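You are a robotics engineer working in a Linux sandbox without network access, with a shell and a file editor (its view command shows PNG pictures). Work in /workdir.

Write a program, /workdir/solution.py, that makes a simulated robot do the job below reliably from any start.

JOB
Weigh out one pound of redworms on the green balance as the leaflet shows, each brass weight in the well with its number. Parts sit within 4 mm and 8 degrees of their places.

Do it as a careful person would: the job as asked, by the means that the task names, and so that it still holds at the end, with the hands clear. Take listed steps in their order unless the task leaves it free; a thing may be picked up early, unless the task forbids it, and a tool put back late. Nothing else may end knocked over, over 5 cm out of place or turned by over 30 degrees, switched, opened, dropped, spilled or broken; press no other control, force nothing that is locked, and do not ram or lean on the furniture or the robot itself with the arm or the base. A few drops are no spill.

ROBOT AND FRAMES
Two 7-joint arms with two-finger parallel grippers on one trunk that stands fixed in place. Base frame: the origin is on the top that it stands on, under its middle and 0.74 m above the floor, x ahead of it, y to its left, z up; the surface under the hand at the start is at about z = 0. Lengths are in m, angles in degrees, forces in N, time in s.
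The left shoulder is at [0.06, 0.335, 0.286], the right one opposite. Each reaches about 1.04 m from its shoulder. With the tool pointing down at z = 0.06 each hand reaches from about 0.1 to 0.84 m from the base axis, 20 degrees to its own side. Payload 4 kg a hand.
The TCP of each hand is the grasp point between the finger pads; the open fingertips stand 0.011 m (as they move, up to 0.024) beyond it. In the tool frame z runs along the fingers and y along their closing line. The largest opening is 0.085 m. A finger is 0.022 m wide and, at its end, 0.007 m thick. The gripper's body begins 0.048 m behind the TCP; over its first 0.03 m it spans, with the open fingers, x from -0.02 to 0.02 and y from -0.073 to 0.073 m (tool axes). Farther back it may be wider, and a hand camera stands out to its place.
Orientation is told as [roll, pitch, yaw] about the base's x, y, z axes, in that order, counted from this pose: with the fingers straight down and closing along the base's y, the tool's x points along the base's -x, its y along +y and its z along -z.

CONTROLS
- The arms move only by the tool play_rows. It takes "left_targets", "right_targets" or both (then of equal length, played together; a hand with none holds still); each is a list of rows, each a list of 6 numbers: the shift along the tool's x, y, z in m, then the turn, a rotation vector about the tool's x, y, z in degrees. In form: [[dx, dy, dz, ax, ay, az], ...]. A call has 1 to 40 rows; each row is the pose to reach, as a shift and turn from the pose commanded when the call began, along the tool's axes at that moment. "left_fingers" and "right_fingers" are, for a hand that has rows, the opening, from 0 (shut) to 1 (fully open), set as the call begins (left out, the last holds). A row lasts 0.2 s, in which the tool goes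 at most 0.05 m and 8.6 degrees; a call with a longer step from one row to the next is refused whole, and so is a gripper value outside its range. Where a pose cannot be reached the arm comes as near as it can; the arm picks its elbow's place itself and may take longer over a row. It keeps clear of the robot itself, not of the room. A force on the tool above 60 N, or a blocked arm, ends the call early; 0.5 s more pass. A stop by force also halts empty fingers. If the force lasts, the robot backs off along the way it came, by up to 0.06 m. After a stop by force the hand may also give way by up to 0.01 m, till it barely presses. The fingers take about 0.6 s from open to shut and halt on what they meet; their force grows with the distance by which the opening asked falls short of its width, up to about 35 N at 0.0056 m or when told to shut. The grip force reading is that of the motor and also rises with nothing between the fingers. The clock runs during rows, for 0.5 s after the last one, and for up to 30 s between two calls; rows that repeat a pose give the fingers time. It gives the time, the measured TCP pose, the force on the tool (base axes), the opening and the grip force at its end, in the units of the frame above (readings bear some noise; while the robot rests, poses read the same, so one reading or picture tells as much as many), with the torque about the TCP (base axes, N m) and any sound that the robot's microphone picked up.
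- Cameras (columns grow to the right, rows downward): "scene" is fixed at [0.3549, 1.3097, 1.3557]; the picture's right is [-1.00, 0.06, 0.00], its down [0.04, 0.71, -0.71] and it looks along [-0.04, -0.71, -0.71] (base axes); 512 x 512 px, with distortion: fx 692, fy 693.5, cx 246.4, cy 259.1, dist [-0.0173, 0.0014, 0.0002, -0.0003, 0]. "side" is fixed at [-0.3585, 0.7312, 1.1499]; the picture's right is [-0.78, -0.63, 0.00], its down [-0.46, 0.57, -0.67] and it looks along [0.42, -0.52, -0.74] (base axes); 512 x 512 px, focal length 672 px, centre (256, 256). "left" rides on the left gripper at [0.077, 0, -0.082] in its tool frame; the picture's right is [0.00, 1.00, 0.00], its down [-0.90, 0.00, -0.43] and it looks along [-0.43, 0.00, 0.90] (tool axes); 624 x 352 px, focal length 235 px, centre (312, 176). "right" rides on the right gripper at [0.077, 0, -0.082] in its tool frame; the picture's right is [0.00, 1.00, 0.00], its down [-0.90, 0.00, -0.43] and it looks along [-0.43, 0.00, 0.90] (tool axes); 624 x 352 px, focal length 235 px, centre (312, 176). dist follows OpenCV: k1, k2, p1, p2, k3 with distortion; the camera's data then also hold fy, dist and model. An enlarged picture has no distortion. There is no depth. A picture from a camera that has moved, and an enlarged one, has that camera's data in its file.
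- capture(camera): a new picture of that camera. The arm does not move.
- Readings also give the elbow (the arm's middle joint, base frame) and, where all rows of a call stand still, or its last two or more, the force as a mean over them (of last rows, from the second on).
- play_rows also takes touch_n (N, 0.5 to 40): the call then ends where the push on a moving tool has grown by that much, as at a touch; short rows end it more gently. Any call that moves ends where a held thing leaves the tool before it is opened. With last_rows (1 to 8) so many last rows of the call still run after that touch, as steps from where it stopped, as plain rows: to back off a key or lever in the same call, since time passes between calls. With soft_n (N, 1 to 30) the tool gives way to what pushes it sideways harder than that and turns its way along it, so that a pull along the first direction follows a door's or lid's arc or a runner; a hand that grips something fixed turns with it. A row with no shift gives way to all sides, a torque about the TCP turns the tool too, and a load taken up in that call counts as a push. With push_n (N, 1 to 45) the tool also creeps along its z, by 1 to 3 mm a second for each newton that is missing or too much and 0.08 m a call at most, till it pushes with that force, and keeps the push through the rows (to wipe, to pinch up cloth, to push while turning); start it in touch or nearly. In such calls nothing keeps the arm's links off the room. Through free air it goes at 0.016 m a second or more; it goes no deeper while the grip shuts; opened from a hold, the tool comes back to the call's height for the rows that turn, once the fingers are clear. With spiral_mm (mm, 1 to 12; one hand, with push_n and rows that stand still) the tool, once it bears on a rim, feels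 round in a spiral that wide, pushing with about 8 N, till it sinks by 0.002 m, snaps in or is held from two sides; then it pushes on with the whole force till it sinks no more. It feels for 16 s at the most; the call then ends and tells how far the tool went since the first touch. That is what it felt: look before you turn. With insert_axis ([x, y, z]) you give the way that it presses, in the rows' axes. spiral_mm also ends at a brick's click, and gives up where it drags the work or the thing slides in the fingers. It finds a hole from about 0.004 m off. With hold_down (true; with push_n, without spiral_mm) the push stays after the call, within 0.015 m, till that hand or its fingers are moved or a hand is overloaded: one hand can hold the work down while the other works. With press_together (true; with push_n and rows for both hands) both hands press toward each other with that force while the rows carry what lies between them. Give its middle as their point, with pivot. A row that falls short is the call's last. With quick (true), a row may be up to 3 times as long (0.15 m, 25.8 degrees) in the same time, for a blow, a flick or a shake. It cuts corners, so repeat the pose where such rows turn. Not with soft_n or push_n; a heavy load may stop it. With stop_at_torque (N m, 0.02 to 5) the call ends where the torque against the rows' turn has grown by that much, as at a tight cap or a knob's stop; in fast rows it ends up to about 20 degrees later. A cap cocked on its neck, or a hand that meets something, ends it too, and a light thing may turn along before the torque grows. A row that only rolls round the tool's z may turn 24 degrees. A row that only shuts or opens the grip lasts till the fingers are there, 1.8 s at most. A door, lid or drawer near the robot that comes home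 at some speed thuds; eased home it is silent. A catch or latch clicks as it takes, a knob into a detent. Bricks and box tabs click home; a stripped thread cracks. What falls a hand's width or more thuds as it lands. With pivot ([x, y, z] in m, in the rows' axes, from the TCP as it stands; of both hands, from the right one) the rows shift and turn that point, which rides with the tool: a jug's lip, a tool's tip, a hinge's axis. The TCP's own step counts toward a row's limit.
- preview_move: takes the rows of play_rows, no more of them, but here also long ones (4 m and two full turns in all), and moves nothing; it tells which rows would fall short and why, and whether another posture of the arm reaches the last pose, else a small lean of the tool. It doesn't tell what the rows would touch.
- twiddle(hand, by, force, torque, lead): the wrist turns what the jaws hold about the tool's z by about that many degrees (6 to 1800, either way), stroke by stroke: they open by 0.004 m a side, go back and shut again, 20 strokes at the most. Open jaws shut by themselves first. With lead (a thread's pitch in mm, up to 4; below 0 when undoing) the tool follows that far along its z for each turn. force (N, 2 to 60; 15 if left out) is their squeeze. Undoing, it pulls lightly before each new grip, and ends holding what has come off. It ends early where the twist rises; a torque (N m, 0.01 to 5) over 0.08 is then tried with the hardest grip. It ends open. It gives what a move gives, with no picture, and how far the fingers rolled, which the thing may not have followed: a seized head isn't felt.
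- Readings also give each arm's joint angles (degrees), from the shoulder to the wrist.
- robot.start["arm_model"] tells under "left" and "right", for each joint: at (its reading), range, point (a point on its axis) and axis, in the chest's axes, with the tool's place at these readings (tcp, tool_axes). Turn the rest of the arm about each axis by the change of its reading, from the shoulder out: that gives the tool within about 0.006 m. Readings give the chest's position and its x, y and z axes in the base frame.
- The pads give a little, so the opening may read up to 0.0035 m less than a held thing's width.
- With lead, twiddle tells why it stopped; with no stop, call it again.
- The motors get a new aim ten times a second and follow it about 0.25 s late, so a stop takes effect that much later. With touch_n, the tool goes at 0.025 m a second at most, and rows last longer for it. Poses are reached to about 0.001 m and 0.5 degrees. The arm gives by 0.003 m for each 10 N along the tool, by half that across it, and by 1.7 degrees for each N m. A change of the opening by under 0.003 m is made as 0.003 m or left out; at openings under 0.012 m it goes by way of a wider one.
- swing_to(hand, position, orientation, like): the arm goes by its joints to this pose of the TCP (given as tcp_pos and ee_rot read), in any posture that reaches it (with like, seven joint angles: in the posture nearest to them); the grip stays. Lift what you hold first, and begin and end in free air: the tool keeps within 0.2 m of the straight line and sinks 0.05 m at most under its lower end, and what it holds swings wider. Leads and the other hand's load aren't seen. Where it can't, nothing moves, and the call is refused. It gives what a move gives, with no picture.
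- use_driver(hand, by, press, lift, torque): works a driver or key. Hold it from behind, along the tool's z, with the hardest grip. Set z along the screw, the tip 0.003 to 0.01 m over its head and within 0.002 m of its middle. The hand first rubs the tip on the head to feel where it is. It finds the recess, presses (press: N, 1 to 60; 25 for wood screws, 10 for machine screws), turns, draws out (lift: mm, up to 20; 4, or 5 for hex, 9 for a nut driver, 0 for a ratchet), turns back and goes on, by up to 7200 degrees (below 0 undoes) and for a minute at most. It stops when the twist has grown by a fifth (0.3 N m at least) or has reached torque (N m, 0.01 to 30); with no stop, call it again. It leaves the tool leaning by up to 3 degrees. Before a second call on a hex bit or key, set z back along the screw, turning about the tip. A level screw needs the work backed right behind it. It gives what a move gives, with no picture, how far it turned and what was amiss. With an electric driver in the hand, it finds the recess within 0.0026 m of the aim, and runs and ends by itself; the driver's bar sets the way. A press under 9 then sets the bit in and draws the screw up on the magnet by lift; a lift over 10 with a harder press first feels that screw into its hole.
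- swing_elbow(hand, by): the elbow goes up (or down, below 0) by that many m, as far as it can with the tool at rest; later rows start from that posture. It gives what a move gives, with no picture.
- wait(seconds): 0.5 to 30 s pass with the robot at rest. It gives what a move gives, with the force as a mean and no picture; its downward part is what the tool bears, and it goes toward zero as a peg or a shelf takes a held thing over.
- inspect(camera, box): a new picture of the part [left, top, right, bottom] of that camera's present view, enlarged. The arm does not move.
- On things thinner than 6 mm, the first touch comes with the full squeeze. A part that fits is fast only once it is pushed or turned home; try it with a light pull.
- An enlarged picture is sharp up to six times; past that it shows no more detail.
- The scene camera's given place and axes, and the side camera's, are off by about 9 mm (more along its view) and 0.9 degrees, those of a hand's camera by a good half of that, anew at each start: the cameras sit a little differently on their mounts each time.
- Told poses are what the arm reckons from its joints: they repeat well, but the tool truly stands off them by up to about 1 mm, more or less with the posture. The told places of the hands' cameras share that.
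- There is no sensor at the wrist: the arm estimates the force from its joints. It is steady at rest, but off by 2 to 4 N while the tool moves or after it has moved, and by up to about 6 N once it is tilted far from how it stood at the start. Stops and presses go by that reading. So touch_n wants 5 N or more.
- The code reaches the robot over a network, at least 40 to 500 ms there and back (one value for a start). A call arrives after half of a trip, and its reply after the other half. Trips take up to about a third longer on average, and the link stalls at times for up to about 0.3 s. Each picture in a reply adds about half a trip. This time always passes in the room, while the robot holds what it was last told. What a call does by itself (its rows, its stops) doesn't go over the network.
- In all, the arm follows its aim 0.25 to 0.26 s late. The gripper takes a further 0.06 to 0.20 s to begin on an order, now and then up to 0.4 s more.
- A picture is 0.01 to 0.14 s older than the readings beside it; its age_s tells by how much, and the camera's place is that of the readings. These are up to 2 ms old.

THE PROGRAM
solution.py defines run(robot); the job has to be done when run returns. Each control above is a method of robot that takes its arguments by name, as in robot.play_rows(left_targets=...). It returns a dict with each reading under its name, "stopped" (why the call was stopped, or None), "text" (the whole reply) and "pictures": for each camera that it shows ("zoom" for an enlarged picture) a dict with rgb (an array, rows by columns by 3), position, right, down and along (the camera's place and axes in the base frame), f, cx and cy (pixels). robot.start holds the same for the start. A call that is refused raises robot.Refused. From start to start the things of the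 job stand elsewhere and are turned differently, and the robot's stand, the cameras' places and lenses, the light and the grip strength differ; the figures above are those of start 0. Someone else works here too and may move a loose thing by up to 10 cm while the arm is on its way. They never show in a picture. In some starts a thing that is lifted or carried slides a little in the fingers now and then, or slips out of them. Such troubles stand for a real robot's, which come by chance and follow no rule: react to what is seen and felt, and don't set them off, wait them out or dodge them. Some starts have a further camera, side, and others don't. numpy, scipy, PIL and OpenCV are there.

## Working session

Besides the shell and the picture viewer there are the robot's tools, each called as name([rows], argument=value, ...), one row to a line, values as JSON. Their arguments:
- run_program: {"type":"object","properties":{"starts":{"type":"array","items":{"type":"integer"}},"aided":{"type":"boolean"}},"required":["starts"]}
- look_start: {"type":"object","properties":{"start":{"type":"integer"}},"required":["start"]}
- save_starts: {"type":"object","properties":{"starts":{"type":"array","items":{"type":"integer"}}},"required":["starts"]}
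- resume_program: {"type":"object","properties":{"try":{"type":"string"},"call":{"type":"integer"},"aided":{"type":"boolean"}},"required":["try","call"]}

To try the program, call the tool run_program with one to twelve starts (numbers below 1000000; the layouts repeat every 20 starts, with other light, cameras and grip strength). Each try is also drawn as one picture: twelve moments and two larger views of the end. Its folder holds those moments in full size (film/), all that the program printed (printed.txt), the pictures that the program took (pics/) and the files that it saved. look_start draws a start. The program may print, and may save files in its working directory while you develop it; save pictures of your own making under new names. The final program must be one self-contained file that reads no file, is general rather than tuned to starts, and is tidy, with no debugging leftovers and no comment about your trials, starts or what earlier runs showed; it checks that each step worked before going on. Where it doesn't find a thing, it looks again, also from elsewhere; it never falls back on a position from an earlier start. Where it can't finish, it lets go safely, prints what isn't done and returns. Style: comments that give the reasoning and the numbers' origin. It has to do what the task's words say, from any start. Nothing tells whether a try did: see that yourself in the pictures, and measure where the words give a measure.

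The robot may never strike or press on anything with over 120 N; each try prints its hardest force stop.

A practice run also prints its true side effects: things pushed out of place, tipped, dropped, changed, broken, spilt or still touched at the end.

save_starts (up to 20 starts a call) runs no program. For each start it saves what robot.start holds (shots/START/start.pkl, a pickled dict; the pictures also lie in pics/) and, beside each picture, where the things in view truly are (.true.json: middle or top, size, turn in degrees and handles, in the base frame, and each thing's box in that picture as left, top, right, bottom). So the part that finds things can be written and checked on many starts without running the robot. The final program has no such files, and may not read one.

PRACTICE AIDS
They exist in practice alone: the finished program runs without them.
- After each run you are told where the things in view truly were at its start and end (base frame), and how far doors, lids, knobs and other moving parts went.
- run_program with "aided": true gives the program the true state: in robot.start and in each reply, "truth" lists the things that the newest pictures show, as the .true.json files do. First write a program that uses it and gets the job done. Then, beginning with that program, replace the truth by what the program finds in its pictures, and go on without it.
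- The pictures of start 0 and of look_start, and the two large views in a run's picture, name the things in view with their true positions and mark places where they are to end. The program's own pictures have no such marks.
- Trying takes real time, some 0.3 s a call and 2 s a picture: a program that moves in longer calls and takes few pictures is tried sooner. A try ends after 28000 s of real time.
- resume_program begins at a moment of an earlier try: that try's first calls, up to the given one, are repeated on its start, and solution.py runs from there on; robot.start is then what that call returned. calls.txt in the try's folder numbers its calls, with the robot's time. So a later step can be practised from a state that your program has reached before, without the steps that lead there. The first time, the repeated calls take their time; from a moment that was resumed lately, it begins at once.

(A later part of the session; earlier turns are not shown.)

```bash
cd /workdir && cat src/50_arm.py src/55_look.py src/60_fit.py
```

```text
# ----------------------------------------------------------------------------
# An arm: its state, its clearance and its moves
# ----------------------------------------------------------------------------
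class Setback(Exception):
    """A move or step did not go as planned. doubted: things that may not be where they were believed to be."""

    def __init__(self, reason, *doubted):
        super().__init__(reason)
        self.doubted = doubted


class NoWay(Setback):
    """A move was not begun, for want of a free way."""


class Arm:
    TRANSIT = 0.02  # clearance asked of a swing, whose way is known less well than that of rows

    def __init__(self, robot, name, chain, room):
        self.robot, self.name, self.chain, self.room = robot, name, chain, room
        self.camera, self.other = Camera(robot.start, name), None
        self.lag = np.eye(4)  # from the pose that the last picture told to the one that was asked
        self.held, self.grip = None, None  # the thing in the fingers, and its pose in the tool frame
        self.read(robot.start)

    def read(self, reply, aim=None):
        """Rows count from the commanded pose, so that is kept unless the arm stopped or fell far short.

        The measured pose bears 0.4 mm of noise, and gives by 3 mm under 10 N.
        """
        self.q = np.array(reply[self.name + "_joint angles"])
        self.width = reply[self.name + "_width"]
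        self.force = np.array(reply[self.name + "_contact_force"])
        self.pose = tool_pose(reply, self.name)
        miss = twist(inv(aim) @ self.pose) if aim is not None else np.ones(6)
        reached = not reply["stopped"] and np.linalg.norm(miss[:3]) < 0.007 and np.linalg.norm(miss[3:]) < 0.05
        if reached:
            self.pose = aim
        if self.held:
            self.held.pose = self.pose @ self.grip
            if self.width < 0.004:  # the thinnest part of anything is a weight's neck, 9 mm
                lost, self.held = self.held, None
                raise Setback(f"the {lost.shape.name} slipped out of the fingers", lost)
        return reached

    def look(self, thing=None, spare=0.0):
        """A picture from the hand's camera, enlarged to the thing and that much round it."""
        picture = None
        if thing:
            seen = carry(inv(self.pose @ self.camera.mount), thing.shell)
            depth = np.maximum(seen[:, 2:], 0.02)
            uv, margin = seen[:, :2] / depth * self.camera.f + self.camera.centre, spare * self.camera.f / depth
            corners = np.clip([(uv - margin).min(0), (uv + margin).max(0)], 0, self.camera.size).astype(int)
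            part = (corners[1] - corners[0]) / self.camera.size
            if part.min() > 0.02 and part.max() < 0.9:
                picture = self.robot.inspect(camera=self.name, box=corners.ravel().tolist())["pictures"]["zoom"]
        view = View(self.camera, picture or self.robot.capture(camera=self.name)["pictures"][self.name], self.width)
        self.lag = inv(view.tool) @ self.pose
        return view

    # -- clearance ------------------------------------------------------------
    def balls(self):
        balls = hand_balls(round(self.width, 3))
        if self.held:
            balls = np.r_[balls, np.c_[carry(self.grip, self.held.shape.shell), np.zeros(len(self.held.shape.shell))]]
        return balls

    def hand_gap(self, poses, balls, skip=(), floor=0.0):
        return self.room.gap(spread(poses, balls), balls[:, 3], [self.held, *skip], floor=floor)

    def body(self, q, balls):
        """Centres and radii of the large balls of hand and arm."""
        tool, points, _ = self.chain.forward(q)
        links, radii = link_balls(points)
        large = np.r_[balls[balls[:, 3] > 0.02], [[0, 0, -0.035, 0.08]]]
        return np.concatenate([links, spread(tool, large)], 1), np.r_[radii, large[:, 3]]

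    def arm_gap(self, q, balls):
        """Clearance of the links from the room, and of links and hand from the rest of the robot."""
        mine, radii = self.body(q, balls)
        gap = self.room.gap(mine[:, :10], radii[:10], [self.held], columns=False)
        theirs, their_radii = self.other.body(self.other.q[None], self.other.balls())
        theirs = np.r_[theirs[0], self.other.chain.shoulder - [0 * Z, 0.1 * Z, 0.2 * Z]]
        their_radii = np.r_[their_radii, 0.07, 0.05, 0.05]
        apart = np.linalg.norm(mine[:, :, None] - theirs, axis=3) - radii[:, None] - their_radii
        own = np.concatenate([np.tile(self.chain.shoulder, (len(q), 1, 1)), mine[:, :3]], 1)
        folded = np.linalg.norm(mine[:, 9:, None] - own[:, None], axis=3) - radii[9:, None] - 0.06
        return np.minimum(gap, np.minimum(apart.min((1, 2)), folded.min((1, 2))) - Room.SELF_MARGIN)

    def gaps(self, q, floor=0.0):
        balls = self.balls()
        return np.array([self.hand_gap(self.chain.forward(q)[0], balls, floor=floor), self.arm_gap(q, balls)])

    def gap(self, q, floor=0.0):
        return self.gaps(q, floor).min(0)

    def effort(self, q, start=None):
        """A cost for reaching postures: travel, a swivelled elbow, a straight wrist, near limits."""
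        travel = np.abs(q - (self.q if start is None else start)) @ [1, 1, 0.7, 0.7, 0.5, 0.5, 0.4]
        return (travel / 400 + np.abs(q[:, 2]) / 150 + np.maximum(25 - np.abs(q[:, 5]), 0) / 25
                + np.maximum(12 - self.chain.slack(q), 0) / 12)

    # -- ways through free air ------------------------------------------------
    def clear_between(self, a, b, need, floor=0.0):
        q = np.linspace(a, b, 2 + int(np.abs(b - a).max() / 1.5))
        return self.gap(q[::6], floor).min() >= need and self.gap(q, floor).min() >= need

    def raised(self, q, height):
        """The postures that lift the tool from q, leaning it upright on the way if need be."""
        pose = self.chain.pose(q)
        outward = unit((pose[:3, 3] - self.chain.shoulder) * [1, 1, 0])
        for away in (0, 0.5, 1):
            up, reached = self.chain.follow([q], (rigid(height * (Z + away * outward)) @ pose)[None], 6)
            if reached[0] and self.chain.slack(up)[0] > 1:
                return up[0]
        return q

    def route(self, goal):
        """Postures to swing through to the goal: straight if free, else over the top, else round."""
        start = self.q
        needs = np.clip(self.gap(np.array([start, goal])), -0.002, self.TRANSIT) - 0.001
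        # If an end is in a narrow place, the way to it may be as narrow, but only if no wider one is found.
        for need in dict.fromkeys([self.TRANSIT - 0.001, max(needs.min(), 0.002)]):
            for h0, h1 in ((0, 0), (0.05, 0), (0, 0.05), (0.06, 0.06), (0.12, 0.04), (0.04, 0.12),
                           (0.12, 0.12), (0.2, 0.1), (0.1, 0.2), (0.2, 0.2)):
                a = self.raised(start, h0) if h0 else start
                b = self.raised(goal, h1) if h1 else goal
                if (self.clear_between(a, b, need, self.room.travel + self.TRANSIT - need)
                        and self.clear_between(start, a, needs[0]) and self.clear_between(b, goal, needs[1])):
                    return [a, b, goal]
        return self.detour(start, goal, needs)

    def detour(self, start, goal, needs):
        """Grows a tree of free swings from each end, through random postures, until they meet."""
        rng = np.random.default_rng(0)
        trees = [[[start]], [[goal]]]
        low, high = np.minimum(start, goal) - 35, np.maximum(start, goal) + 35
        for turn in range(400):
            side = turn % 2
            aim = np.clip(rng.uniform(low, high), *(self.chain.range + [3, -3]).T)
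            way = min(trees[side], key=lambda w: np.abs(w[-1] - aim).sum())
            aim = way[-1] + (aim - way[-1]) * rng.uniform(0.15, 0.7)
            if self.gap(aim[None], self.room.travel)[0] < self.TRANSIT or not self.clear_between(way[-1], aim, needs[side]):
                continue
            trees[side].append(way + [aim])
            back = min(trees[1 - side], key=lambda w: np.abs(w[-1] - aim).sum())
            if self.clear_between(aim, back[-1], needs[1 - side]):
                way = way + [aim] + back[::-1]
                return (way[::-1] if side else way)[1:]
        raise NoWay(f"no free way for the {self.name} arm")

    def escape(self, need):
        """If the clearance is less than need, makes a short straight move along which it only grows."""
        now = self.gaps(self.q[None])
        if now.min() >= need:
            return
        best, goal, lengths = now.min(), None, np.linspace(0.01, 0.15, 15)
        # Back along the fingers is the way they came; another must be clearly better to be taken.
        for way in [-self.pose[:3, 2], *unit(np.array([w for w in product((-1, 0, 1), repeat=3) if any(w)]))]:
            poses = np.array([rigid(length * way) @ self.pose for length in lengths])
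            q, reached = self.chain.follow(np.tile(self.q, (len(poses), 1)), poses, 8)
            gaps = self.gaps(q)
            # Hand and links each keep what clearance they have won, up to the need.
            growing = (gaps > np.minimum(np.maximum.accumulate(np.c_[now, gaps[:, :-1]], 1), need) - 0.001).all(0)
            merit = np.where(np.cumprod(growing & reached & (self.chain.slack(q) > 0)),
                             np.minimum(gaps.min(0), self.TRANSIT + 0.005) - 0.02 * lengths, -1)
            if merit.max() > best + 0.002:
                best, goal = merit.max(), poses[merit.argmax()]
        if goal is not None:
            self.move([goal], step=0.008)

    def go(self, goal, pose=None):
        """Swings to a posture; pose is the exact one that it stands for."""
        self.escape(0.002)
        way = self.route(goal)
        for i, q in enumerate(way):
            # Swings of at most 70 degrees stay near the straight line, as swing_to demands.
            # The last joint only spins the tool.
            span = np.abs(q - self.q) * [1, 1, 1, 1, 1, 1, 0.4]
            last = i == len(way) - 1
            if not last and (np.abs(q - self.q).max() < 1 or np.array_equal(q, goal)):
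                continue
            stops = np.linspace(self.q, q, 2 + int(span.max() / 70))[1:]
            for k, stop in enumerate(stops):
                exact = last and pose is not None and k == len(stops) - 1
                self.swing(stop, pose if exact else self.chain.pose(stop))

    def visit(self, poses):
        """Goes to the easiest of the poses that is free. Tells whether there was one."""
        q, index = self.chain.solve(np.array(poses))
        free = np.flatnonzero(self.gap(q) > 0.01) if len(q) else index
        for i in free[np.argsort(self.effort(q[free]) + index[free])[:3]]:
            with suppress(NoWay):
                self.go(q[i], poses[index[i]])
                return True
        return False

    def park(self):
        """Out of the other arm's way: to its own side, as far as the wall allows, and well above the bench."""
        side = np.sign(self.chain.shoulder[1])
        spot = np.array([0.3, max(0.55 * side, self.room.span[0] + 0.14), 0.34])
        if np.linalg.norm(self.pose[:3, 3] - spot) > 0.01:
            if not self.visit([rigid(spot) @ spin(Z, side * yaw) @ FINGERS_DOWN for yaw in (170, 130, 90)]):
                raise NoWay(f"no room to park the {self.name} arm")

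    def swing(self, q, pose):
        turn = Rotation.from_matrix((pose @ FINGERS_DOWN)[:3, :3]).as_euler("xyz", degrees=True)
        try:
            reply = self.robot.swing_to(hand=self.name, position=pose[:3, 3].tolist(),
                                        orientation=turn.tolist(), like=q.tolist())
        except self.robot.Refused:
            between = np.linspace(self.q, q, 3 + int(np.abs(q - self.q).max() / 10))[1:-1]
            if not self.move([*self.chain.forward(between)[0], pose], step=0.03):
                raise Setback(f"the {self.name} arm could not swing there")
            return
        if not self.read(reply, pose):
            raise Setback(f"the {self.name} arm stopped on its way: {reply['stopped']}")

    # -- straight moves -------------------------------------------------------
    def rows(self, poses, step):
        rows, at = [], self.pose
        for pose in poses:
            change = twist(inv(at) @ pose)
            n = int(max(np.linalg.norm(change[:3]) / step, np.degrees(np.linalg.norm(change[3:])) / 6)) + 1
            rows += [twist(inv(self.pose) @ blend(at, pose, k / n)) for k in range(1, n + 1)]
            at = pose
        return [[*row[:3].tolist(), *np.degrees(row[3:]).tolist()] for row in rows]

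    def move(self, poses, step=0.012, **options):
        """Straight lines through the poses, step metres a row. Tells whether it got there."""
        rows = self.rows(poses, step)
        if len(rows) > 40:
            half = len(poses) // 2
            first = poses[:half] if half else [blend(self.pose, poses[0], 0.5)]
            return self.move(first, step, **options) and self.move(poses[half:], step, **options)
        return self.read(self.robot.play_rows(**{self.name + "_targets": rows}, **options), poses[-1])

    def set_fingers(self, width):
        """Five rows at rest give the fingers their 0.6 s and the delay before they begin."""
        reply = self.robot.play_rows(**{self.name + "_targets": [[0] * 6] * 5,
                                        self.name + "_fingers": float(np.clip(width / FULL_OPENING, 0, 1))})
        self.read(reply, self.pose)

    def open(self):
        """Opens the fingers wide, out of the camera's view, after rising as far as that takes."""
        if self.width < FULL_OPENING - 0.005:
            for up in (0, 0.03, 0.06, 0.1):
                pose = shifted(self.pose, 0, up)
                if self.hand_gap(pose[None], hand_balls(FULL_OPENING))[0] > 0.005:
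                    break
            if up:
                self.move([pose])
            self.set_fingers(FULL_OPENING)


# ----------------------------------------------------------------------------
# Where to look from
# ----------------------------------------------------------------------------
def survey_poses(side, turn):
    """Poses from which a hand's camera sees its half of the bench from all round. Each turn gives others."""
    stations = [(0.37, 0.30, -15, 0), (0.35, 0, 90, 10), (0.36, 0.12, 140, 0), (0.33, 0.35, 180, 0), (0.33, 0.55, 150, 10)]
    aside = 0.05 * np.sign(turn) * np.array([np.cos(2 * turn), np.sin(2 * turn), 0])
    return [rigid(aside + [x, side * y, 0.32]) @ spin(Z, side * (yaw + 50 * turn)) @ spin(Y, pitch) @ FINGERS_DOWN
            for x, y, yaw, pitch in stations]


def viewpoints(arm, thing, slant, unlike, farther=0.0):
    """Postures from which the arm's camera sees the thing well, the best first.

    slant: the wanted angle of the line of sight from the vertical. unlike: camera poses to differ from.
    """
    mount, poses, cost = arm.camera.mount, [], []
    ranges = 0.21 + 0.9 * thing.shape.radius + farther + np.array([0, 0.04, 0.08])
    for yaw, pitch, roll in product(range(0, 360, 15), (-30, -15, 0, 15, 30), (-25, 0, 25)):
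        tool = spin(Z, yaw) @ spin(Y, pitch) @ spin(X, roll) @ FINGERS_DOWN
        camera = tool @ mount
        sight = camera[:3, :3] @ unit(Z - 0.15 * Y)  # a little above the picture's centre, clear of the fingers
        off = abs(angle(sight, -Z) - slant)
        if off < 25:
            alike = sum(max(0, 1 - np.linalg.norm(twist(inv(c) @ camera)[3:]) / 1.6)
                        + max(0, 1 - angle(sight, thing.middle - c[:3, 3]) / 50) for c in unlike)
            for k, reach in enumerate(ranges):
                poses.append(rigid(thing.middle - reach * sight - camera[:3, 3]) @ tool)
                cost.append(off / 25 + 0.2 * k + abs(roll) / 100 + abs(pitch) / 150 + 1.5 * alike)
    poses, cost = np.array(poses), np.array(cost)
    q, index = arm.chain.solve(poses, (0, -30, 30))
    cost = cost[index] + arm.effort(q)
    blockers, own = arm.room.blockers([thing]), finger_solids(arm.width)
    shell = thing.shell[::max(1, len(thing.shape.shell) // 40)] + 0.003 * Z  # a little up, off what it stands on
    found = []
    for batch in np.array_split(np.argsort(cost), len(cost) // 40 + 1):
        if len(batch) == 0 or (found and cost[batch[0]] > min(c for c, _ in found)):
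            break
        for i in batch[arm.gap(q[batch], arm.room.travel) >= Arm.TRANSIT]:
            tool = poses[index[i]]
            lost = hidden(blockers, (tool @ mount)[:3, 3], shell)
            lost |= hidden(own, mount[:3, 3], carry(inv(tool), shell), -0.003)
            seen = carry(inv(tool @ mount), shell)
            lost |= (np.abs(seen[:, :2]) / seen[:, 2:] * arm.camera.f > 0.47 * arm.camera.size).any(1)
            found.append((cost[i] + 5 * lost.mean(), i))
    return [q[i] for _, i in sorted(found)[:4]]


# ----------------------------------------------------------------------------
# Fitting a shape's edges to pictures
# ----------------------------------------------------------------------------
# A shape that is truly there shows 0.65 to 0.95 of its edges as a rule; chance matches give up to 0.5.
# A faint match will do for a thing that is expected, but not to prove that one is there.
FAINT, FOUND, CLEAR = 0.5, 0.58, 0.65


def doubt(across, up, lean, turn, frame=np.eye(4)):
    """How far a pose may be off: the matrix that takes six unit errors to a twist in the thing's frame.

    across, up: metres along x and y, and along z. lean, turn: degrees about these. across and lean
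    may be pairs. The axes are those of frame, which is told in the thing's.
    """
    spans = np.r_[np.broadcast_to(across, 2), up, np.radians(np.r_[np.broadcast_to(lean, 2), turn])] + 1e-5
    r = frame[:3, :3]
    return np.block([[r, np.cross(np.eye(3), frame[:3, 3]) @ r], [0 * r, r]]) * spans


def visible_edges(thing, view, blockers):
    """The thing's edge points that the view can show, in the thing's frame."""
    eye = carry(inv(thing.pose), view.eye)
    edges = thing.shape.edges(eye)
    points = carry(thing.pose, edges[:, :3])
    keep = view.inside(view.project(points), 4) & ~hidden(thing.shape.solids, eye, edges[:, :3], 0.0003)
    keep[keep] = ~hidden(view.fingers + blockers, view.eye, points[keep], -0.001)
    return edges[keep]


def project_edges(view, pose, edges):
    """Each edge point's pixel place, and the direction across the edge there, toward the thing's axis."""
    uv = view.project(carry(pose, edges[:, :3]))
    along = unit(view.project(carry(pose, edges[:, :3] + 1e-4 * edges[:, 3:])) - uv)
    across, inward = along[:, ::-1] * [1, -1], view.project(carry(pose, edges[:, :3] * Z)) - uv
    return uv, across * np.where((across * inward).sum(1, keepdims=True) < 0, -1, 1)


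def nearest_edges(view, thing, edges, reach):
    """Searches across each edge point for a step in colour, within about reach pixels.

    Returns the direction across, the step's offset in pixels and how sure it is, from 0 to 1.
    A change of hue counts more than one of brightness, which may be a shadow's.
    """
    uv, across = project_edges(view, thing.pose, edges)
    # Worms are 2 mm thick; a mean over twice that along the edge blurs them and keeps the cup.
    stride = max(1, round(0.0009 * view.scale(thing.middle))) if thing.shape.clear else 1
    n = int(2.5 * reach) + 2 + stride
    steps = np.arange(-n, n + 1)
    places = uv[:, None] + steps[:, None] * across[:, None]
    along = stride * across[:, None, ::-1] * [-1, 1]
    profile = sample(view.rgb, np.clip([places + k * along for k in (-3, -1, 1, 3)], 0, view.size - 1)).mean(0)
    change, middle = (profile[:, 2:] - profile[:, :-2]) / 2, profile[:, 1:-1] + 10
    bright = (change * unit(middle)).sum(2)
    slope = np.sqrt(bright ** 2 + 6 * np.maximum((change ** 2).sum(2) - bright ** 2, 0))
    a, b, c = slope[:, :-2], slope[:, 1:-1], slope[:, 2:]
    offset = steps[2:-2] + np.clip(0.5 * (a - c) / np.minimum(a - 2 * b + c, -1e-6), -0.5, 0.5)
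    contrast = b / (middle[:, 1:-1].mean(2) + 20)
    sure = ((b >= a) & (b > c)) * contrast ** 2 / (contrast ** 2 + 0.05 ** 2)
    if thing.shape.clear:
        # The outline of a clear wall is fainter than the worms behind it, and not red.
        # Its near rim is where the milky wall ends and the bare, redder worms begin.
        redness = np.log(middle[..., 0] / middle[..., 1]) - view.camera.cast[0]
        outline = ramp(-redness[:, :-2], -0.55, -0.35) * ramp(-redness[:, 2:], -0.75, -0.5)
        rise = cv2.filter2D(redness, -1, np.sign(np.arange(-stride - 1, stride + 2))[None] / (stride + 1),
                            borderType=cv2.BORDER_REPLICATE)
        near_rim = thing.shape.near_rim(carry(inv(thing.pose), view.eye), edges[:, :3])
        sure = sure * np.where(near_rim[:, None], 1.3 * ramp(rise[:, 1:-1], 0.06, 0.25), outline)
    best = (sure * np.exp(-0.5 * (offset / reach) ** 2)).argmax(1)
    rows = np.arange(len(uv))
    return across, offset[rows, best], sure[rows, best]


def fit(sights, doubts, reach, blockers=lambda thing: [], calibrate=False):
    """Moves things until their edges lie on those in the pictures (robust Gauss-Newton).

    sights: pairs of a thing and a view of it. doubts: a doubt() for each thing. reach: how far off
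    the edges may be at first, in metres. Each view's pose may give a little, and with calibrate
    the cameras' mounts do too. Returns the share of the visible edges that were found.
    """
    views = list(dict.fromkeys(view for _, view in sights))
    cameras = list(dict.fromkeys(view.camera for view in views)) if calibrate else []
    # With one view, its own error is left in the thing's pose, as a hand that moves on from there needs it.
    loose = views if len(views) > 1 else []
    for view in views:
        view.error = np.eye(4)
    owners = [*doubts, *loose, *cameras]
    slot = {owner: np.arange(6 * i, 6 * i + 6) for i, owner in enumerate(owners)}
    to_units = block_diag(*(inv(doubts[o] if o in doubts else np.diag(o.DOUBT)) for o in owners))
    stiffness = to_units.T @ to_units
    first = {thing: thing.pose for thing in doubts}
    for stage, share in enumerate((1, 1, 0.7, 0.5, 0.35, 0.25, 0.15, 0.1, 0, 0)):
        if stage in (0, 7):
            edges = [visible_edges(thing, view, blockers(thing)) for thing, view in sights]
        moved = np.concatenate([twist(inv(first[o]) @ o.pose if o in doubts else o.error) for o in owners])
        matrix, pull, found = stiffness.copy(), -stiffness @ moved, []
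        for (thing, view), points in zip(sights, edges):
            if len(points) < 6:
                continue
            scale = view.scale(thing.middle)
            # In the end edges are held to 0.25 mm, the shapes' own accuracy, or to a pixel.
            close = max(1.0, 0.00025 * scale)
            width = max(close, share * reach * scale)
            across, offset, sure = nearest_edges(view, thing, points, width)
            found += list(ramp(sure, 0.1, 0.5) * np.exp(-0.5 * (offset / close) ** 2))
            # How each offset changes with a twist of the thing, and with one of the camera.
            local = inv(view.pose) @ thing.pose
            seen = carry(local, points[:, :3])
            rate = np.c_[across, -(across * seen[:, :2]).sum(1) / seen[:, 2]] * view.f / seen[:, 2:]
            own = rate @ local[:3, :3]
            blocks = [(thing, np.c_[own, np.cross(points[:, :3], own)])]
            blocks += [(o, -np.c_[rate, np.cross(seen, rate)]) for o in (view, view.camera) if o in slot]
            index = np.concatenate([slot[o] for o, _ in blocks])
            jac = np.concatenate([block for _, block in blocks], 1)
            # Neighbouring points share their errors, so a sight counts as 60 points at the most.
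            weight = sure / (1 + (offset / width) ** 2) ** 2 / (0.4 * width) ** 2 * min(1, 60 / len(points))
            matrix[np.ix_(index, index)] += jac.T @ (jac * weight[:, None])
            pull[index] += jac.T @ (weight * offset)
        step = np.linalg.solve(matrix, pull)
        for owner in owners:
            change = rigid(*step[slot[owner]].reshape(2, 3))
            if owner in doubts:
                owner.pose = owner.pose @ change
            else:
                owner.error = owner.error @ change
    return sum(found) / max(len(found), 20)  # a handful of points proves nothing


def best_fit(guesses, views, doubts, reach, blockers):
    """Fits each guess and returns the best: (share of its edges found, thing)."""
    shares = [fit([(guess, view) for view in views], {guess: doubts}, reach, lambda _: blockers) for guess in guesses]
    return max(shares), guesses[int(np.argmax(shares))]


def refined(thing, views, doubts, blockers):
    """The best fit about the thing's pose: (share of its edges found, thing).

    Reflections and edges that run side by side can hold a fit in a wrong place, so it is begun
    from several poses; one that ends far from the expected pose must fit that much better.
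    """
    def attempt(pose, errors, slack, reach):
        start = Thing(thing.shape, pose @ rigid(*(doubts @ errors).reshape(2, 3)))
        share, fitted = best_fit([start], views, slack * doubts, reach, blockers)
        surprise = np.linalg.solve(doubts, twist(inv(thing.pose) @ fitted.pose))
        return share - 0.04 * np.log1p(surprise @ surprise / 2), share, fitted

    tries = [attempt(thing.pose, np.zeros(6), *how) for how in ((0.2, 0.001), (1, 0.003))]
    if max(share for _, share, _ in tries) < thing.shape.sure:
        leans = [(0, 0, 0, r * np.cos(a + r), r * np.sin(a + r), 0) for r in (1.2, 2.4) for a in np.arange(6) * np.pi / 3]
        shifts = [(x, y, 0, 0, 0, 0) for x, y in product((-1.5, 0, 1.5), repeat=2)] + [(0, 0, z, 0, 0, 0) for z in (-1.5, 1.5)]
        tries += [attempt(thing.pose, errors, 1, 0.003) for errors in leans * (not thing.shape.level) + shifts]
    best = max(tries, key=itemgetter(0))
    nudges = np.random.default_rng(0).normal(0, 0.4, (3, 6))
    return max([best] + [attempt(best[2].pose, errors, 0.7, 0.0015) for errors in nudges], key=itemgetter(0))[1:]
```

```bash
cd /workdir && cat src/65_search.py src/70_scene.py
```

```text
# ----------------------------------------------------------------------------
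# Searching pictures for things whose pose is not known
# ----------------------------------------------------------------------------
def search_face(shape, views, frame, xs, ys, turns, known=()):
    """Slides and turns a shape's face in its own plane to where the pictures show its edges.

    frame: the shape's pose at no shift. xs, ys: the spans of shift. Returns (score, pose).
    The pictures are laid on that plane, where edges that truly lie in it coincide. An edge's
    direction is kept as a complex number with the angle doubled, so its sign does not matter.
    """
    cell = 0.002
    edges = shape.creases
    points, along = carry(inv(shape.face), edges[:, :3]), edges[:, 3:] @ shape.face[:3, :3]
    flat = np.abs(points[:, 2]) < 0.001
    points, along = points[flat, :2] @ [1, 1j], along[flat, :2] @ [1, 1j]
    n = int(np.abs(points).max() / cell) + 2
    gx, gy = (np.arange(round(a / cell) - n, round(b / cell) + n + 1) * cell for a, b in (xs, ys))
    plane = frame @ shape.face
    grid = carry(plane, np.dstack([*np.meshgrid(gx, gy), np.zeros((len(gy), len(gx)))]))
    field, tint, count = np.zeros(grid.shape[:2], complex), 0.0, np.full(grid.shape[:2], 0.5)
    for view in views:
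        uv = view.project(grid)
        free = cv2.erode(sample(view.free(known, False), uv), np.ones((5, 5)))
        if not free.any():
            continue
        flat_rgb = np.log(sample(cv2.GaussianBlur(view.rgb, (0, 0), max(0.5, view.f / 1000)), uv) + 15)
        slope = cv2.Sobel(flat_rgb, -1, 0, 1) - 1j * cv2.Sobel(flat_rgb, -1, 1, 0)
        doubled = (slope ** 2).mean(2)
        field = field + free * doubled / (np.abs(doubled) + 0.3 ** 2)
        tint, count = tint + free * sample(view.colour(shape.tint), uv), count + free
    field = cv2.GaussianBlur(np.dstack([field.real / count, field.imag / count, tint / count]), (0, 0), 1.3)
    best = (-1, frame)
    for turn in turns:
        turning = np.exp(1j * np.radians(turn))
        ij = np.round(np.c_[(points * turning).real, (points * turning).imag] / cell).astype(np.int32) + n
        doubled = (along * turning) ** 2 / len(points)
        kernel = np.zeros((2 * n + 1, 2 * n + 1, 3))
        cv2.fillConvexPoly(kernel, cv2.convexHull(ij), (0, 0, 1))
        kernel *= 0.15 / kernel.sum()  # the colour inside only tips the scale
        np.add.at(kernel, (ij[:, 1], ij[:, 0]), np.c_[doubled.real, doubled.imag, 0 * doubled.real])
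        score = cv2.matchTemplate(field.astype(np.float32), kernel.astype(np.float32), cv2.TM_CCORR)
        i, j = np.unravel_index(score.argmax(), score.shape)
        if score[i, j] > best[0]:
            best = (float(score[i, j]), plane @ rigid((gx[j + n], gy[i + n], 0)) @ spin(Z, turn) @ inv(shape.face))
    return best


def likeliest_spot(colour, views, known, allowed):
    """Where the pictures agree most on a patch of that colour: (score, point).

    allowed(points) tells where to consider. The heights cover the bench and the balance.
    """
    cell, radius = 0.004, {"brass": 0.011, "red": 0.024}[colour]
    xy = np.dstack(np.meshgrid(np.arange(-0.06, 0.74, cell), np.arange(-0.8, 0.9, cell)))
    best = (0.0, None)
    for level, z in enumerate(radius * 1.7 + np.array([0, 0.02, 0.05, 0.09])):
        grid = np.dstack([xy, np.full(xy.shape[:2], z)])
        hits, count = 0.0, 0.8
        for view in views:
            uv, free = view.project(grid), view.free(known)
            hits, count = hits + sample(view.colour(colour) * free, uv), count + sample(free, uv)
        score = cv2.GaussianBlur(hits / count, (0, 0), 0.6 * radius / cell) * (1 - 0.1 * level)
        peaks = (score == cv2.dilate(score, np.ones((5, 5)))) & (score > best[0]) & (score > 0.02)
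        points, score = grid[peaks], score[peaks] * allowed(grid[peaks])
        if len(points) and score.max() > best[0]:
            best = (float(score.max()), points[score.argmax()])
    return best


def attitudes():
    """Turns that point a thing's axis every way, about 22 degrees apart."""
    return [spin(Z, a) @ spin(Y, t) for t in (0, 20, 45, 70, 95, 120, 150, 180)
            for a in np.linspace(0, 360, int(18 * np.sin(np.radians(t))) + 1, endpoint=False)]


def search_round(shapes, views, middle, known, span):
    """Poses within span of middle whose outlines cover most of the colour, the best first.

    Returns (gain, thing) pairs; the gain is the area of colour covered less that of what is not.
    """
    cell = max(shape.radius for shape in shapes) / 20
    steps = np.arange(-span, span + cell, 1.5 * cell)
    middles = middle + np.stack(np.meshgrid(steps, steps, steps), -1).reshape(-1, 3)
    n, frames = 26, []
    for view in views:
        zoom = 1 / (cell * view.scale(middle))
        size = tuple(np.round(view.size * zoom).astype(int))
        colour = view.colour(shapes[0].colour)
        # A glint is white whatever it lies on, so it counts neither way.
        free = view.free(known) * np.maximum(colour, ramp(-view.rgb.min(2), -235, -215))
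        colour, free = (cv2.resize(a, size, interpolation=cv2.INTER_AREA) for a in (colour * free, free))
        # Each outline is slid over the picture by way of the spectra.
        padded = [cv2.getOptimalDFTSize(side + 2 * n) for side in colour.shape]
        spectra = np.fft.rfft2([colour, free], padded)
        frames.append((view, zoom, spectra, padded, (view.project(middles) + 0.5) * zoom - 0.5 + n))
    found = []
    for shape, turn in product(shapes, attitudes()):
        pose = rigid(middle) @ turn @ rigid(-shape.middle)
        gain = 0.0
        for view, zoom, spectra, padded, places in frames:
            def drawn(parts):
                kernel = np.zeros((2 * n + 1, 2 * n + 1), np.float32)
                for points in parts:
                    uv = (view.project(carry(pose, points.reshape(-1, 3))) - view.project(middle)) * zoom + n
                    cv2.fillConvexPoly(kernel, cv2.convexHull(np.round(8 * uv).astype(np.int32)), 1, shift=3)
                return cv2.blur(kernel, (3, 3)) ** 2  # takes back the half pixel that drawing adds
            reward = drawn(shape.coloured)
            cost = 0.5 * reward
            if shape.clear:
                # A cup's wall and foot mirror the grey bench when seen aslant. Its top is all red, and so
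                # is its foot when seen squarely.
                foot, top = (drawn([disc]) for disc in shape.coloured[0])
                slant = angle(view.eye - middle, pose[:3, 2])
                top, foot = top * (slant < 75) + foot * (slant > 135), foot * (105 < slant < 125)
                reward, cost = reward + top - 1.5 * foot, 0.25 * (reward - foot) + 0.8 * top
            kernels = np.array([reward, -cost], np.float32)[:, ::-1, ::-1]
            gains = np.fft.irfft2((spectra * np.fft.rfft2(kernels, padded)).sum(0), padded)
            gain = gain + sample(gains, places) * cell ** 2 / len(views)
        # Nothing sinks into the bench.
        gain[middles[:, 2] - middle[2] + carry(pose, shape.shell)[:, 2].min() < -0.004] = -1
        found.append((float(gain.max()), Thing(shape, rigid(middles[gain.argmax()] - middle) @ pose)))
    return sorted(found, key=itemgetter(0), reverse=True)


def identify_round(shapes, views, middle, known, span):
    """The weight or cup near middle, fitted: (share of its edges found, thing)."""
    ranked = [thing for _, thing in search_round(shapes, views, middle, known, span)]
    # Outlines alone tell little of which end is the top, so the best is also tried the other way round.
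    best = ranked[0]
    guesses = ranked[:6] + [Thing(best.shape, best.pose @ turned_about(np.eye(4), best.shape.middle, spin(X, 180)))]
    blockers = [solid for thing in known for solid in thing.solids]
    _, best = best_fit(guesses, views, doubt(0.005, 0.005, 15, 0), 0.003, blockers)
    return refined(best, views, doubt(0.003, 0.003, 7, 0, rigid(best.shape.middle)), blockers)


def identify_flat(thing, views, blockers):
    """A tray or the balance, fitted from a rough pose: (share of its edges found, thing).

    Its outline leaves open which way round it stands, how a tray leans and how the beam tips.
    """
    shape, pose = thing.shape, thing.pose
    if isinstance(shape, Balance):
        doubts = doubt(0.006, 0.001, 0, 3)
        guesses = [Thing(s, pose @ spin(Z, turn)) for s in (BALANCE, *TIPPED) for turn in (0, 180)]
    else:
        doubts = doubt(0.006, 0.006, 5, 3)
        leans = [np.eye(4)] + [spin(Z, a) @ spin(Y, 9) @ spin(Z, -a) for a in range(0, 360, 60)]
        guesses = [Thing(shape, pose @ shape.face @ lean @ inv(shape.face)) for lean in leans]
        pose = best_fit(guesses, views, doubts, 0.006, blockers)[1].pose
        guesses = [Thing(shape, pose @ spin(Z, turn)) for turn in range(0, 360, 90 * len(shape.turns))]
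    return refined(best_fit(guesses, views, doubts, 0.004, blockers)[1], views, doubts / 2, blockers)


def calibrate(things, views, reach):
    """Fits the cameras' mounts, along with flat things that are seen from many sides."""
    def blockers(thing):
        return [solid for other in things if other is not thing and other.shape is not BOARD for solid in other.solids]

    doubts = {t: doubt(0.01, 0.004, 4, 4) if isinstance(t.shape, Tray) else doubt(0.01, 0, 0, 4) for t in things}
    sights = [(thing, view) for thing in things for view in views if view.inside(view.project(thing.shell)).any()]
    return fit(sights, doubts, reach, blockers, calibrate=True)


# ----------------------------------------------------------------------------
# What is on the bench
# ----------------------------------------------------------------------------
# Where a shape belongs: on which other, and where in that one's frame.
Place = namedtuple("Place", "shape carrier x y")
# The leaflet's steps 2 to 5; in step 1 the balance only stands there.
STEPS = [[Place(PLATE, BALANCE, -Balance.ARM, 0)],
         [Place(HOLDER, BALANCE, Balance.ARM, 0)],
         [Place(shape, PLATE, x, y) for shape, (x, y, _) in zip((EIGHT, FOUR, TWO, TWO), PLATE.wells)],
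         [Place(CUP, HOLDER, x, y) for x, y, _ in HOLDER.wells]]
PLACES = [place for step in STEPS for place in step]
WANTED = {BALANCE: 1, HOLDER: 1, PLATE: 1, CUP: 4, EIGHT: 1, FOUR: 1, TWO: 2}


class Scene:
    """The things that have been found, and the looking that keeps them up to date."""

    def __init__(self, robot):
        chains = {hand: Chain(robot.start, hand) for hand in HANDS}
        self.room = Room([chain.shoulder for chain in chains.values()])
        self.arms = left, right = [Arm(robot, hand, chains[hand], self.room) for hand in HANDS]
        left.other, right.other = right, left
        self.things, self.floor = self.room.things, []
        # The wall is beyond the right arm as it stands. The balls are 3 cm stouter than the elbow itself.
        centres, radii = right.body(right.q[None], right.balls())
        self.room.assume_bounds((centres[0, :, 1] - radii).min() - 0.02)

    # -- what is known --------------------------------------------------------
    def all(self, shape):
        return [thing for thing in self.things if thing.shape.name == shape.name]

    def missing(self):
        return [shape for shape, count in WANTED.items() if len(self.all(shape)) < count]

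    def seat(self, place):
        """The pose in which a thing sits in its place. The pans stay level however the beam tips."""
        carrier, = self.all(place.carrier)
        seat = carrier.pose @ carrier.shape.seat(place.x, place.y)
        return seat @ aligned(Z, seat[2, :3])

    def sits(self, thing, place):
        """Whether the thing's measured pose is that of the place, within the job's 4 mm and 8 degrees."""
        if thing.shape is not place.shape or not self.all(place.carrier):
            return False
        off = inv(self.seat(place)) @ thing.pose
        turn = min(abs((heading(off) - t + 180) % 360 - 180) for t in thing.shape.turns)
        if thing.shape.round:
            return np.hypot(*off[:2, 3]) < 0.0035 and abs(off[2, 3]) < 0.0035 and tilt(off) < 5
        # On the pan's rim a tray would stand 8 mm high, or lean by 4 degrees. If it is low and level, the
        # pan holds it within 1.5 mm; the rest allows for the pan having been seen from another posture.
        return np.hypot(*off[:2, 3]) < 0.008 and thing.pose[2, 3] < Balance.RIM - 0.003 and tilt(off) < 2 and turn < 4

    def note_places(self):
        """A thing that is once seen in a place counts as there, until verify() finds otherwise."""
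        for thing, place in product(self.things, PLACES):
            if not thing.place and not self.occupant(place) and self.sits(thing, place):
                thing.place = place

    def occupant(self, place):
        return next((thing for thing in self.things if thing.place == place), None)

    def loose(self, shape):
        return [thing for thing in self.all(shape) if not thing.place]

    def riders(self, carrier):
        """What sits on the carrier, and on that."""
        first = [thing for thing in self.things if thing.place and thing.place.carrier.name == carrier.shape.name]
        return first + [rider for thing in first for rider in self.riders(thing)]

    def forget(self, thing):
        if thing in self.things:
            for gone in [thing] + self.riders(thing):
                self.things.remove(gone)

    def settle(self, thing):
        """A thing within a few millimetres of the bench or a board rests on it."""
        if thing.shape.round and tilt(thing.pose) < 3:
            thing.pose = thing.pose @ aligned(Z, thing.pose[2, :3])
        under = [solid for board in self.all(BOARD) for solid in board.solids]
        gap = min([thing.shell[:, 2].min()] + [distance(solid, thing.shell).min() for solid in under])
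        if abs(gap) < 0.004:
            thing.pose = rigid(-gap * Z) @ thing.pose

    # -- taking pictures ------------------------------------------------------
    def nearest_arms(self, thing):
        return sorted(self.arms, key=lambda arm: np.linalg.norm(arm.chain.shoulder - thing.middle))

    def survey(self, turn):
        views = []
        for arm in self.arms:
            arm.other.park()
            for pose in survey_poses(np.sign(arm.chain.shoulder[1]), turn):
                if arm.visit([pose]):
                    views.append(arm.look())
        return views

    def close_views(self, thing, slants, spare, earlier=(), arms=None, farther=0.0):
        """Enlarged pictures of a thing from different sides, one for each slant, as far as they can be had."""
        views = []
        for arm in arms or self.nearest_arms(thing):
            for slant in slants[len(views):]:
                arm.other.park()
                for q in viewpoints(arm, thing, slant, [view.pose for view in [*earlier, *views]], farther):
                    with suppress(NoWay):
                        arm.go(q)
                        views.append(arm.look(thing, spare))
                        break
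        return views

    def refit(self, thing, views, doubts):
        """Brings a thing's pose up to date. Returns the share of its edges found; 0 if it is not there."""
        blockers, riders = self.room.blockers([thing]), self.riders(thing)
        shapes = (BALANCE, *TIPPED) if isinstance(thing.shape, Balance) else [thing.shape]
        share, best = max((refined(Thing(shape, thing.pose), views, doubts, blockers) for shape in shapes), key=itemgetter(0))
        if share >= FAINT:
            for rider in riders:
                rider.pose = best.pose @ inv(thing.pose) @ rider.pose
            thing.shape, thing.pose = best.shape, best.pose
        return share if share >= FAINT else 0

    # -- finding things -------------------------------------------------------
    def first_look(self):
        """Finds the room's bounds and the things in it, and learns how the cameras sit."""
        views = []
        for turn in range(3):
            views += self.survey(turn)
            for arm in self.arms:
                arm.camera.balance_white([view for view in views if view.camera is arm.camera])
            # The leaflet stands at the back of the bench and faces the robot.
            score, pose = max((search_face(LEAFLET, views, rigid(x * X), (0, 0), (-0.3, 0.4), [0])
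                               for x in np.arange(0.54, 0.8, 0.012)), key=itemgetter(0))
            leaflet = Thing(LEAFLET, pose)
            self.things[:] = [leaflet]
            balance = self.rough(BALANCE, views) if score > 0.14 else None
            if balance:
                break
        else:
            raise Setback("the leaflet and the balance were not found")
        self.room.learn_bounds(leaflet)
        self.floor = [Thing(FLOOR, leaflet.pose)]
        self.things.append(balance)
        for _ in range(2):
            score, pose = search_face(BOARD, views, np.eye(4), (0.2, 0.55), self.room.span, range(-30, 31, 2), self.things)
            if score > 0.17:
                self.things.append(Thing(BOARD, pose))
        calibrate(self.things[1:], views, 0.012)
        self.room.travel = 0.078
        close = [view for arm in self.arms[::-1] for view in self.close_views(balance, (35, 35, 15), 0.015, arms=[arm])]
        calibrate(self.things[1:], views + close, 0.005)
        self.things.remove(balance)
        self.accept(*identify_flat(balance, close, []))
        for shape in (HOLDER, PLATE):
            close += self.find_flat(shape, views)
        calibrate(self.things[1:], views + close, 0.003)
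        for thing in self.all(HOLDER) + self.all(PLATE):
            self.settle(thing)
        self.find_missing(views)

    def accept(self, share, thing):
        if share >= FOUND:
            self.settle(thing)
            self.things.append(thing)
            self.note_places()
        return share >= FOUND

    def rough(self, shape, views):
        """Where the pictures suggest that the balance or a tray is, if anywhere."""
        if shape is BALANCE:
            # A tray hides its pan, but then it tells where the balance is.
            under = [Thing(BALANCE, rigid(tray.pose[:3, 3] * [1, 1, 0]) @ spin(Z, heading(tray.pose) + turn) @ rigid(-x * X))
                     for tray in self.all(PLATE) + self.all(HOLDER) if tray.pose[2, 3] > 0.06
                     for x, turn in product((-Balance.ARM, Balance.ARM), range(0, 360, 90))]
            if under:
                return best_fit(under, views, doubt(0.004, 0.001, 0, 2), 0.004, self.room.blockers())[1]
            heights, turns, xs = [0], range(0, 360, 4), (0.1, 0.6)
        else:  # on a board or the bench, or already in a pan
            heights, turns, xs = [0.007, Balance.FLOOR], range(0, 90, 5), (0.03, 0.68)
        known = [thing for thing in self.things if thing.shape is LEAFLET or isinstance(thing.shape, Tray)]
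        score, pose = max((search_face(shape, views, rigid(z * Z), xs, self.room.span, turns,
                                       known + (self.all(BALANCE) if z < 0.05 else [])) for z in heights),
                          key=itemgetter(0))
        return Thing(shape, pose) if score > 0.18 else None

    def find_flat(self, shape, views):
        """Looks closely at the likeliest place of the balance or a tray. Returns the pictures that show it."""
        guess = self.rough(shape, views)
        close = self.close_views(guess, (35, 30), 0.025) if guess else []
        if not close or not self.accept(*identify_flat(guess, close, self.room.blockers())):
            return []
        for place in PLACES:  # things that stand close together in a tray are best found by their places
            if place.carrier is shape is not BALANCE and place.shape in self.missing():
                rider = Thing(place.shape, self.seat(place), place)
                if self.refit(rider, close, doubt(0.001, 0.001, 1, 0)) >= CLEAR:
                    self.things.append(rider)
        return close

    def find_round(self, colour, views):
        """Looks closely at patches of the colour that nothing known explains, until no such thing is missing."""
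        shapes, barren = [shape for shape in WANTED if shape.colour == colour], []

        def allowed(points):
            good = (np.abs(points[:, 1] - np.mean(self.room.span)) < 0.7) & (points[:, 0] < self.room.x_max)
            for point in barren:
                good &= np.linalg.norm(points[:, :2] - point[:2], axis=1) > 0.025
            return good

        for _ in range(8):
            if not set(shapes) & set(self.missing()):
                return
            known = self.things + self.floor
            score, point = likeliest_spot(colour, views, known, allowed)
            if score < 0.12:
                return
            # The patch gives the thing's middle to about 2 cm. A doubtful fit earns one more picture.
            guess, close = Thing(shapes[0], rigid(point - shapes[0].middle)), []
            share, span = 0, 0.01 + 0.45 * guess.shape.radius
            for slants in ((35, 35), (25,)):
                close += self.close_views(guess, slants, span + 0.008, close) if share < CLEAR else []
                if share < CLEAR and len(close) > 1:
                    share, thing = identify_round(shapes, close, point, known, span)
            if share >= FOUND and len(self.all(thing.shape)) == WANTED[thing.shape]:
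                for moved in self.loose(thing.shape):  # one too many: an earlier one must have been moved
                    self.forget(moved)
            if share < FOUND or not self.accept(share, thing):
                barren.append(point)

    def find_missing(self, views):
        for shape in (HOLDER, PLATE, BALANCE):
            if shape in self.missing():
                self.find_flat(shape, views)
        for colour in ("red", "brass"):
            self.find_round(colour, views)

    def search(self, last_seen, turns):
        """Looks for what is missing: round where it was last seen, then all over the bench, once for each turn."""
        for thing in last_seen:
            if self.missing():
                below = Thing(thing.shape, rigid(thing.middle * [1, 1, 0]))
                self.find_missing(self.close_views(below, (30, 30, 15), 1.0, farther=0.08))
        for turn in turns:
            if self.missing():
                self.find_missing(self.survey(turn))
```

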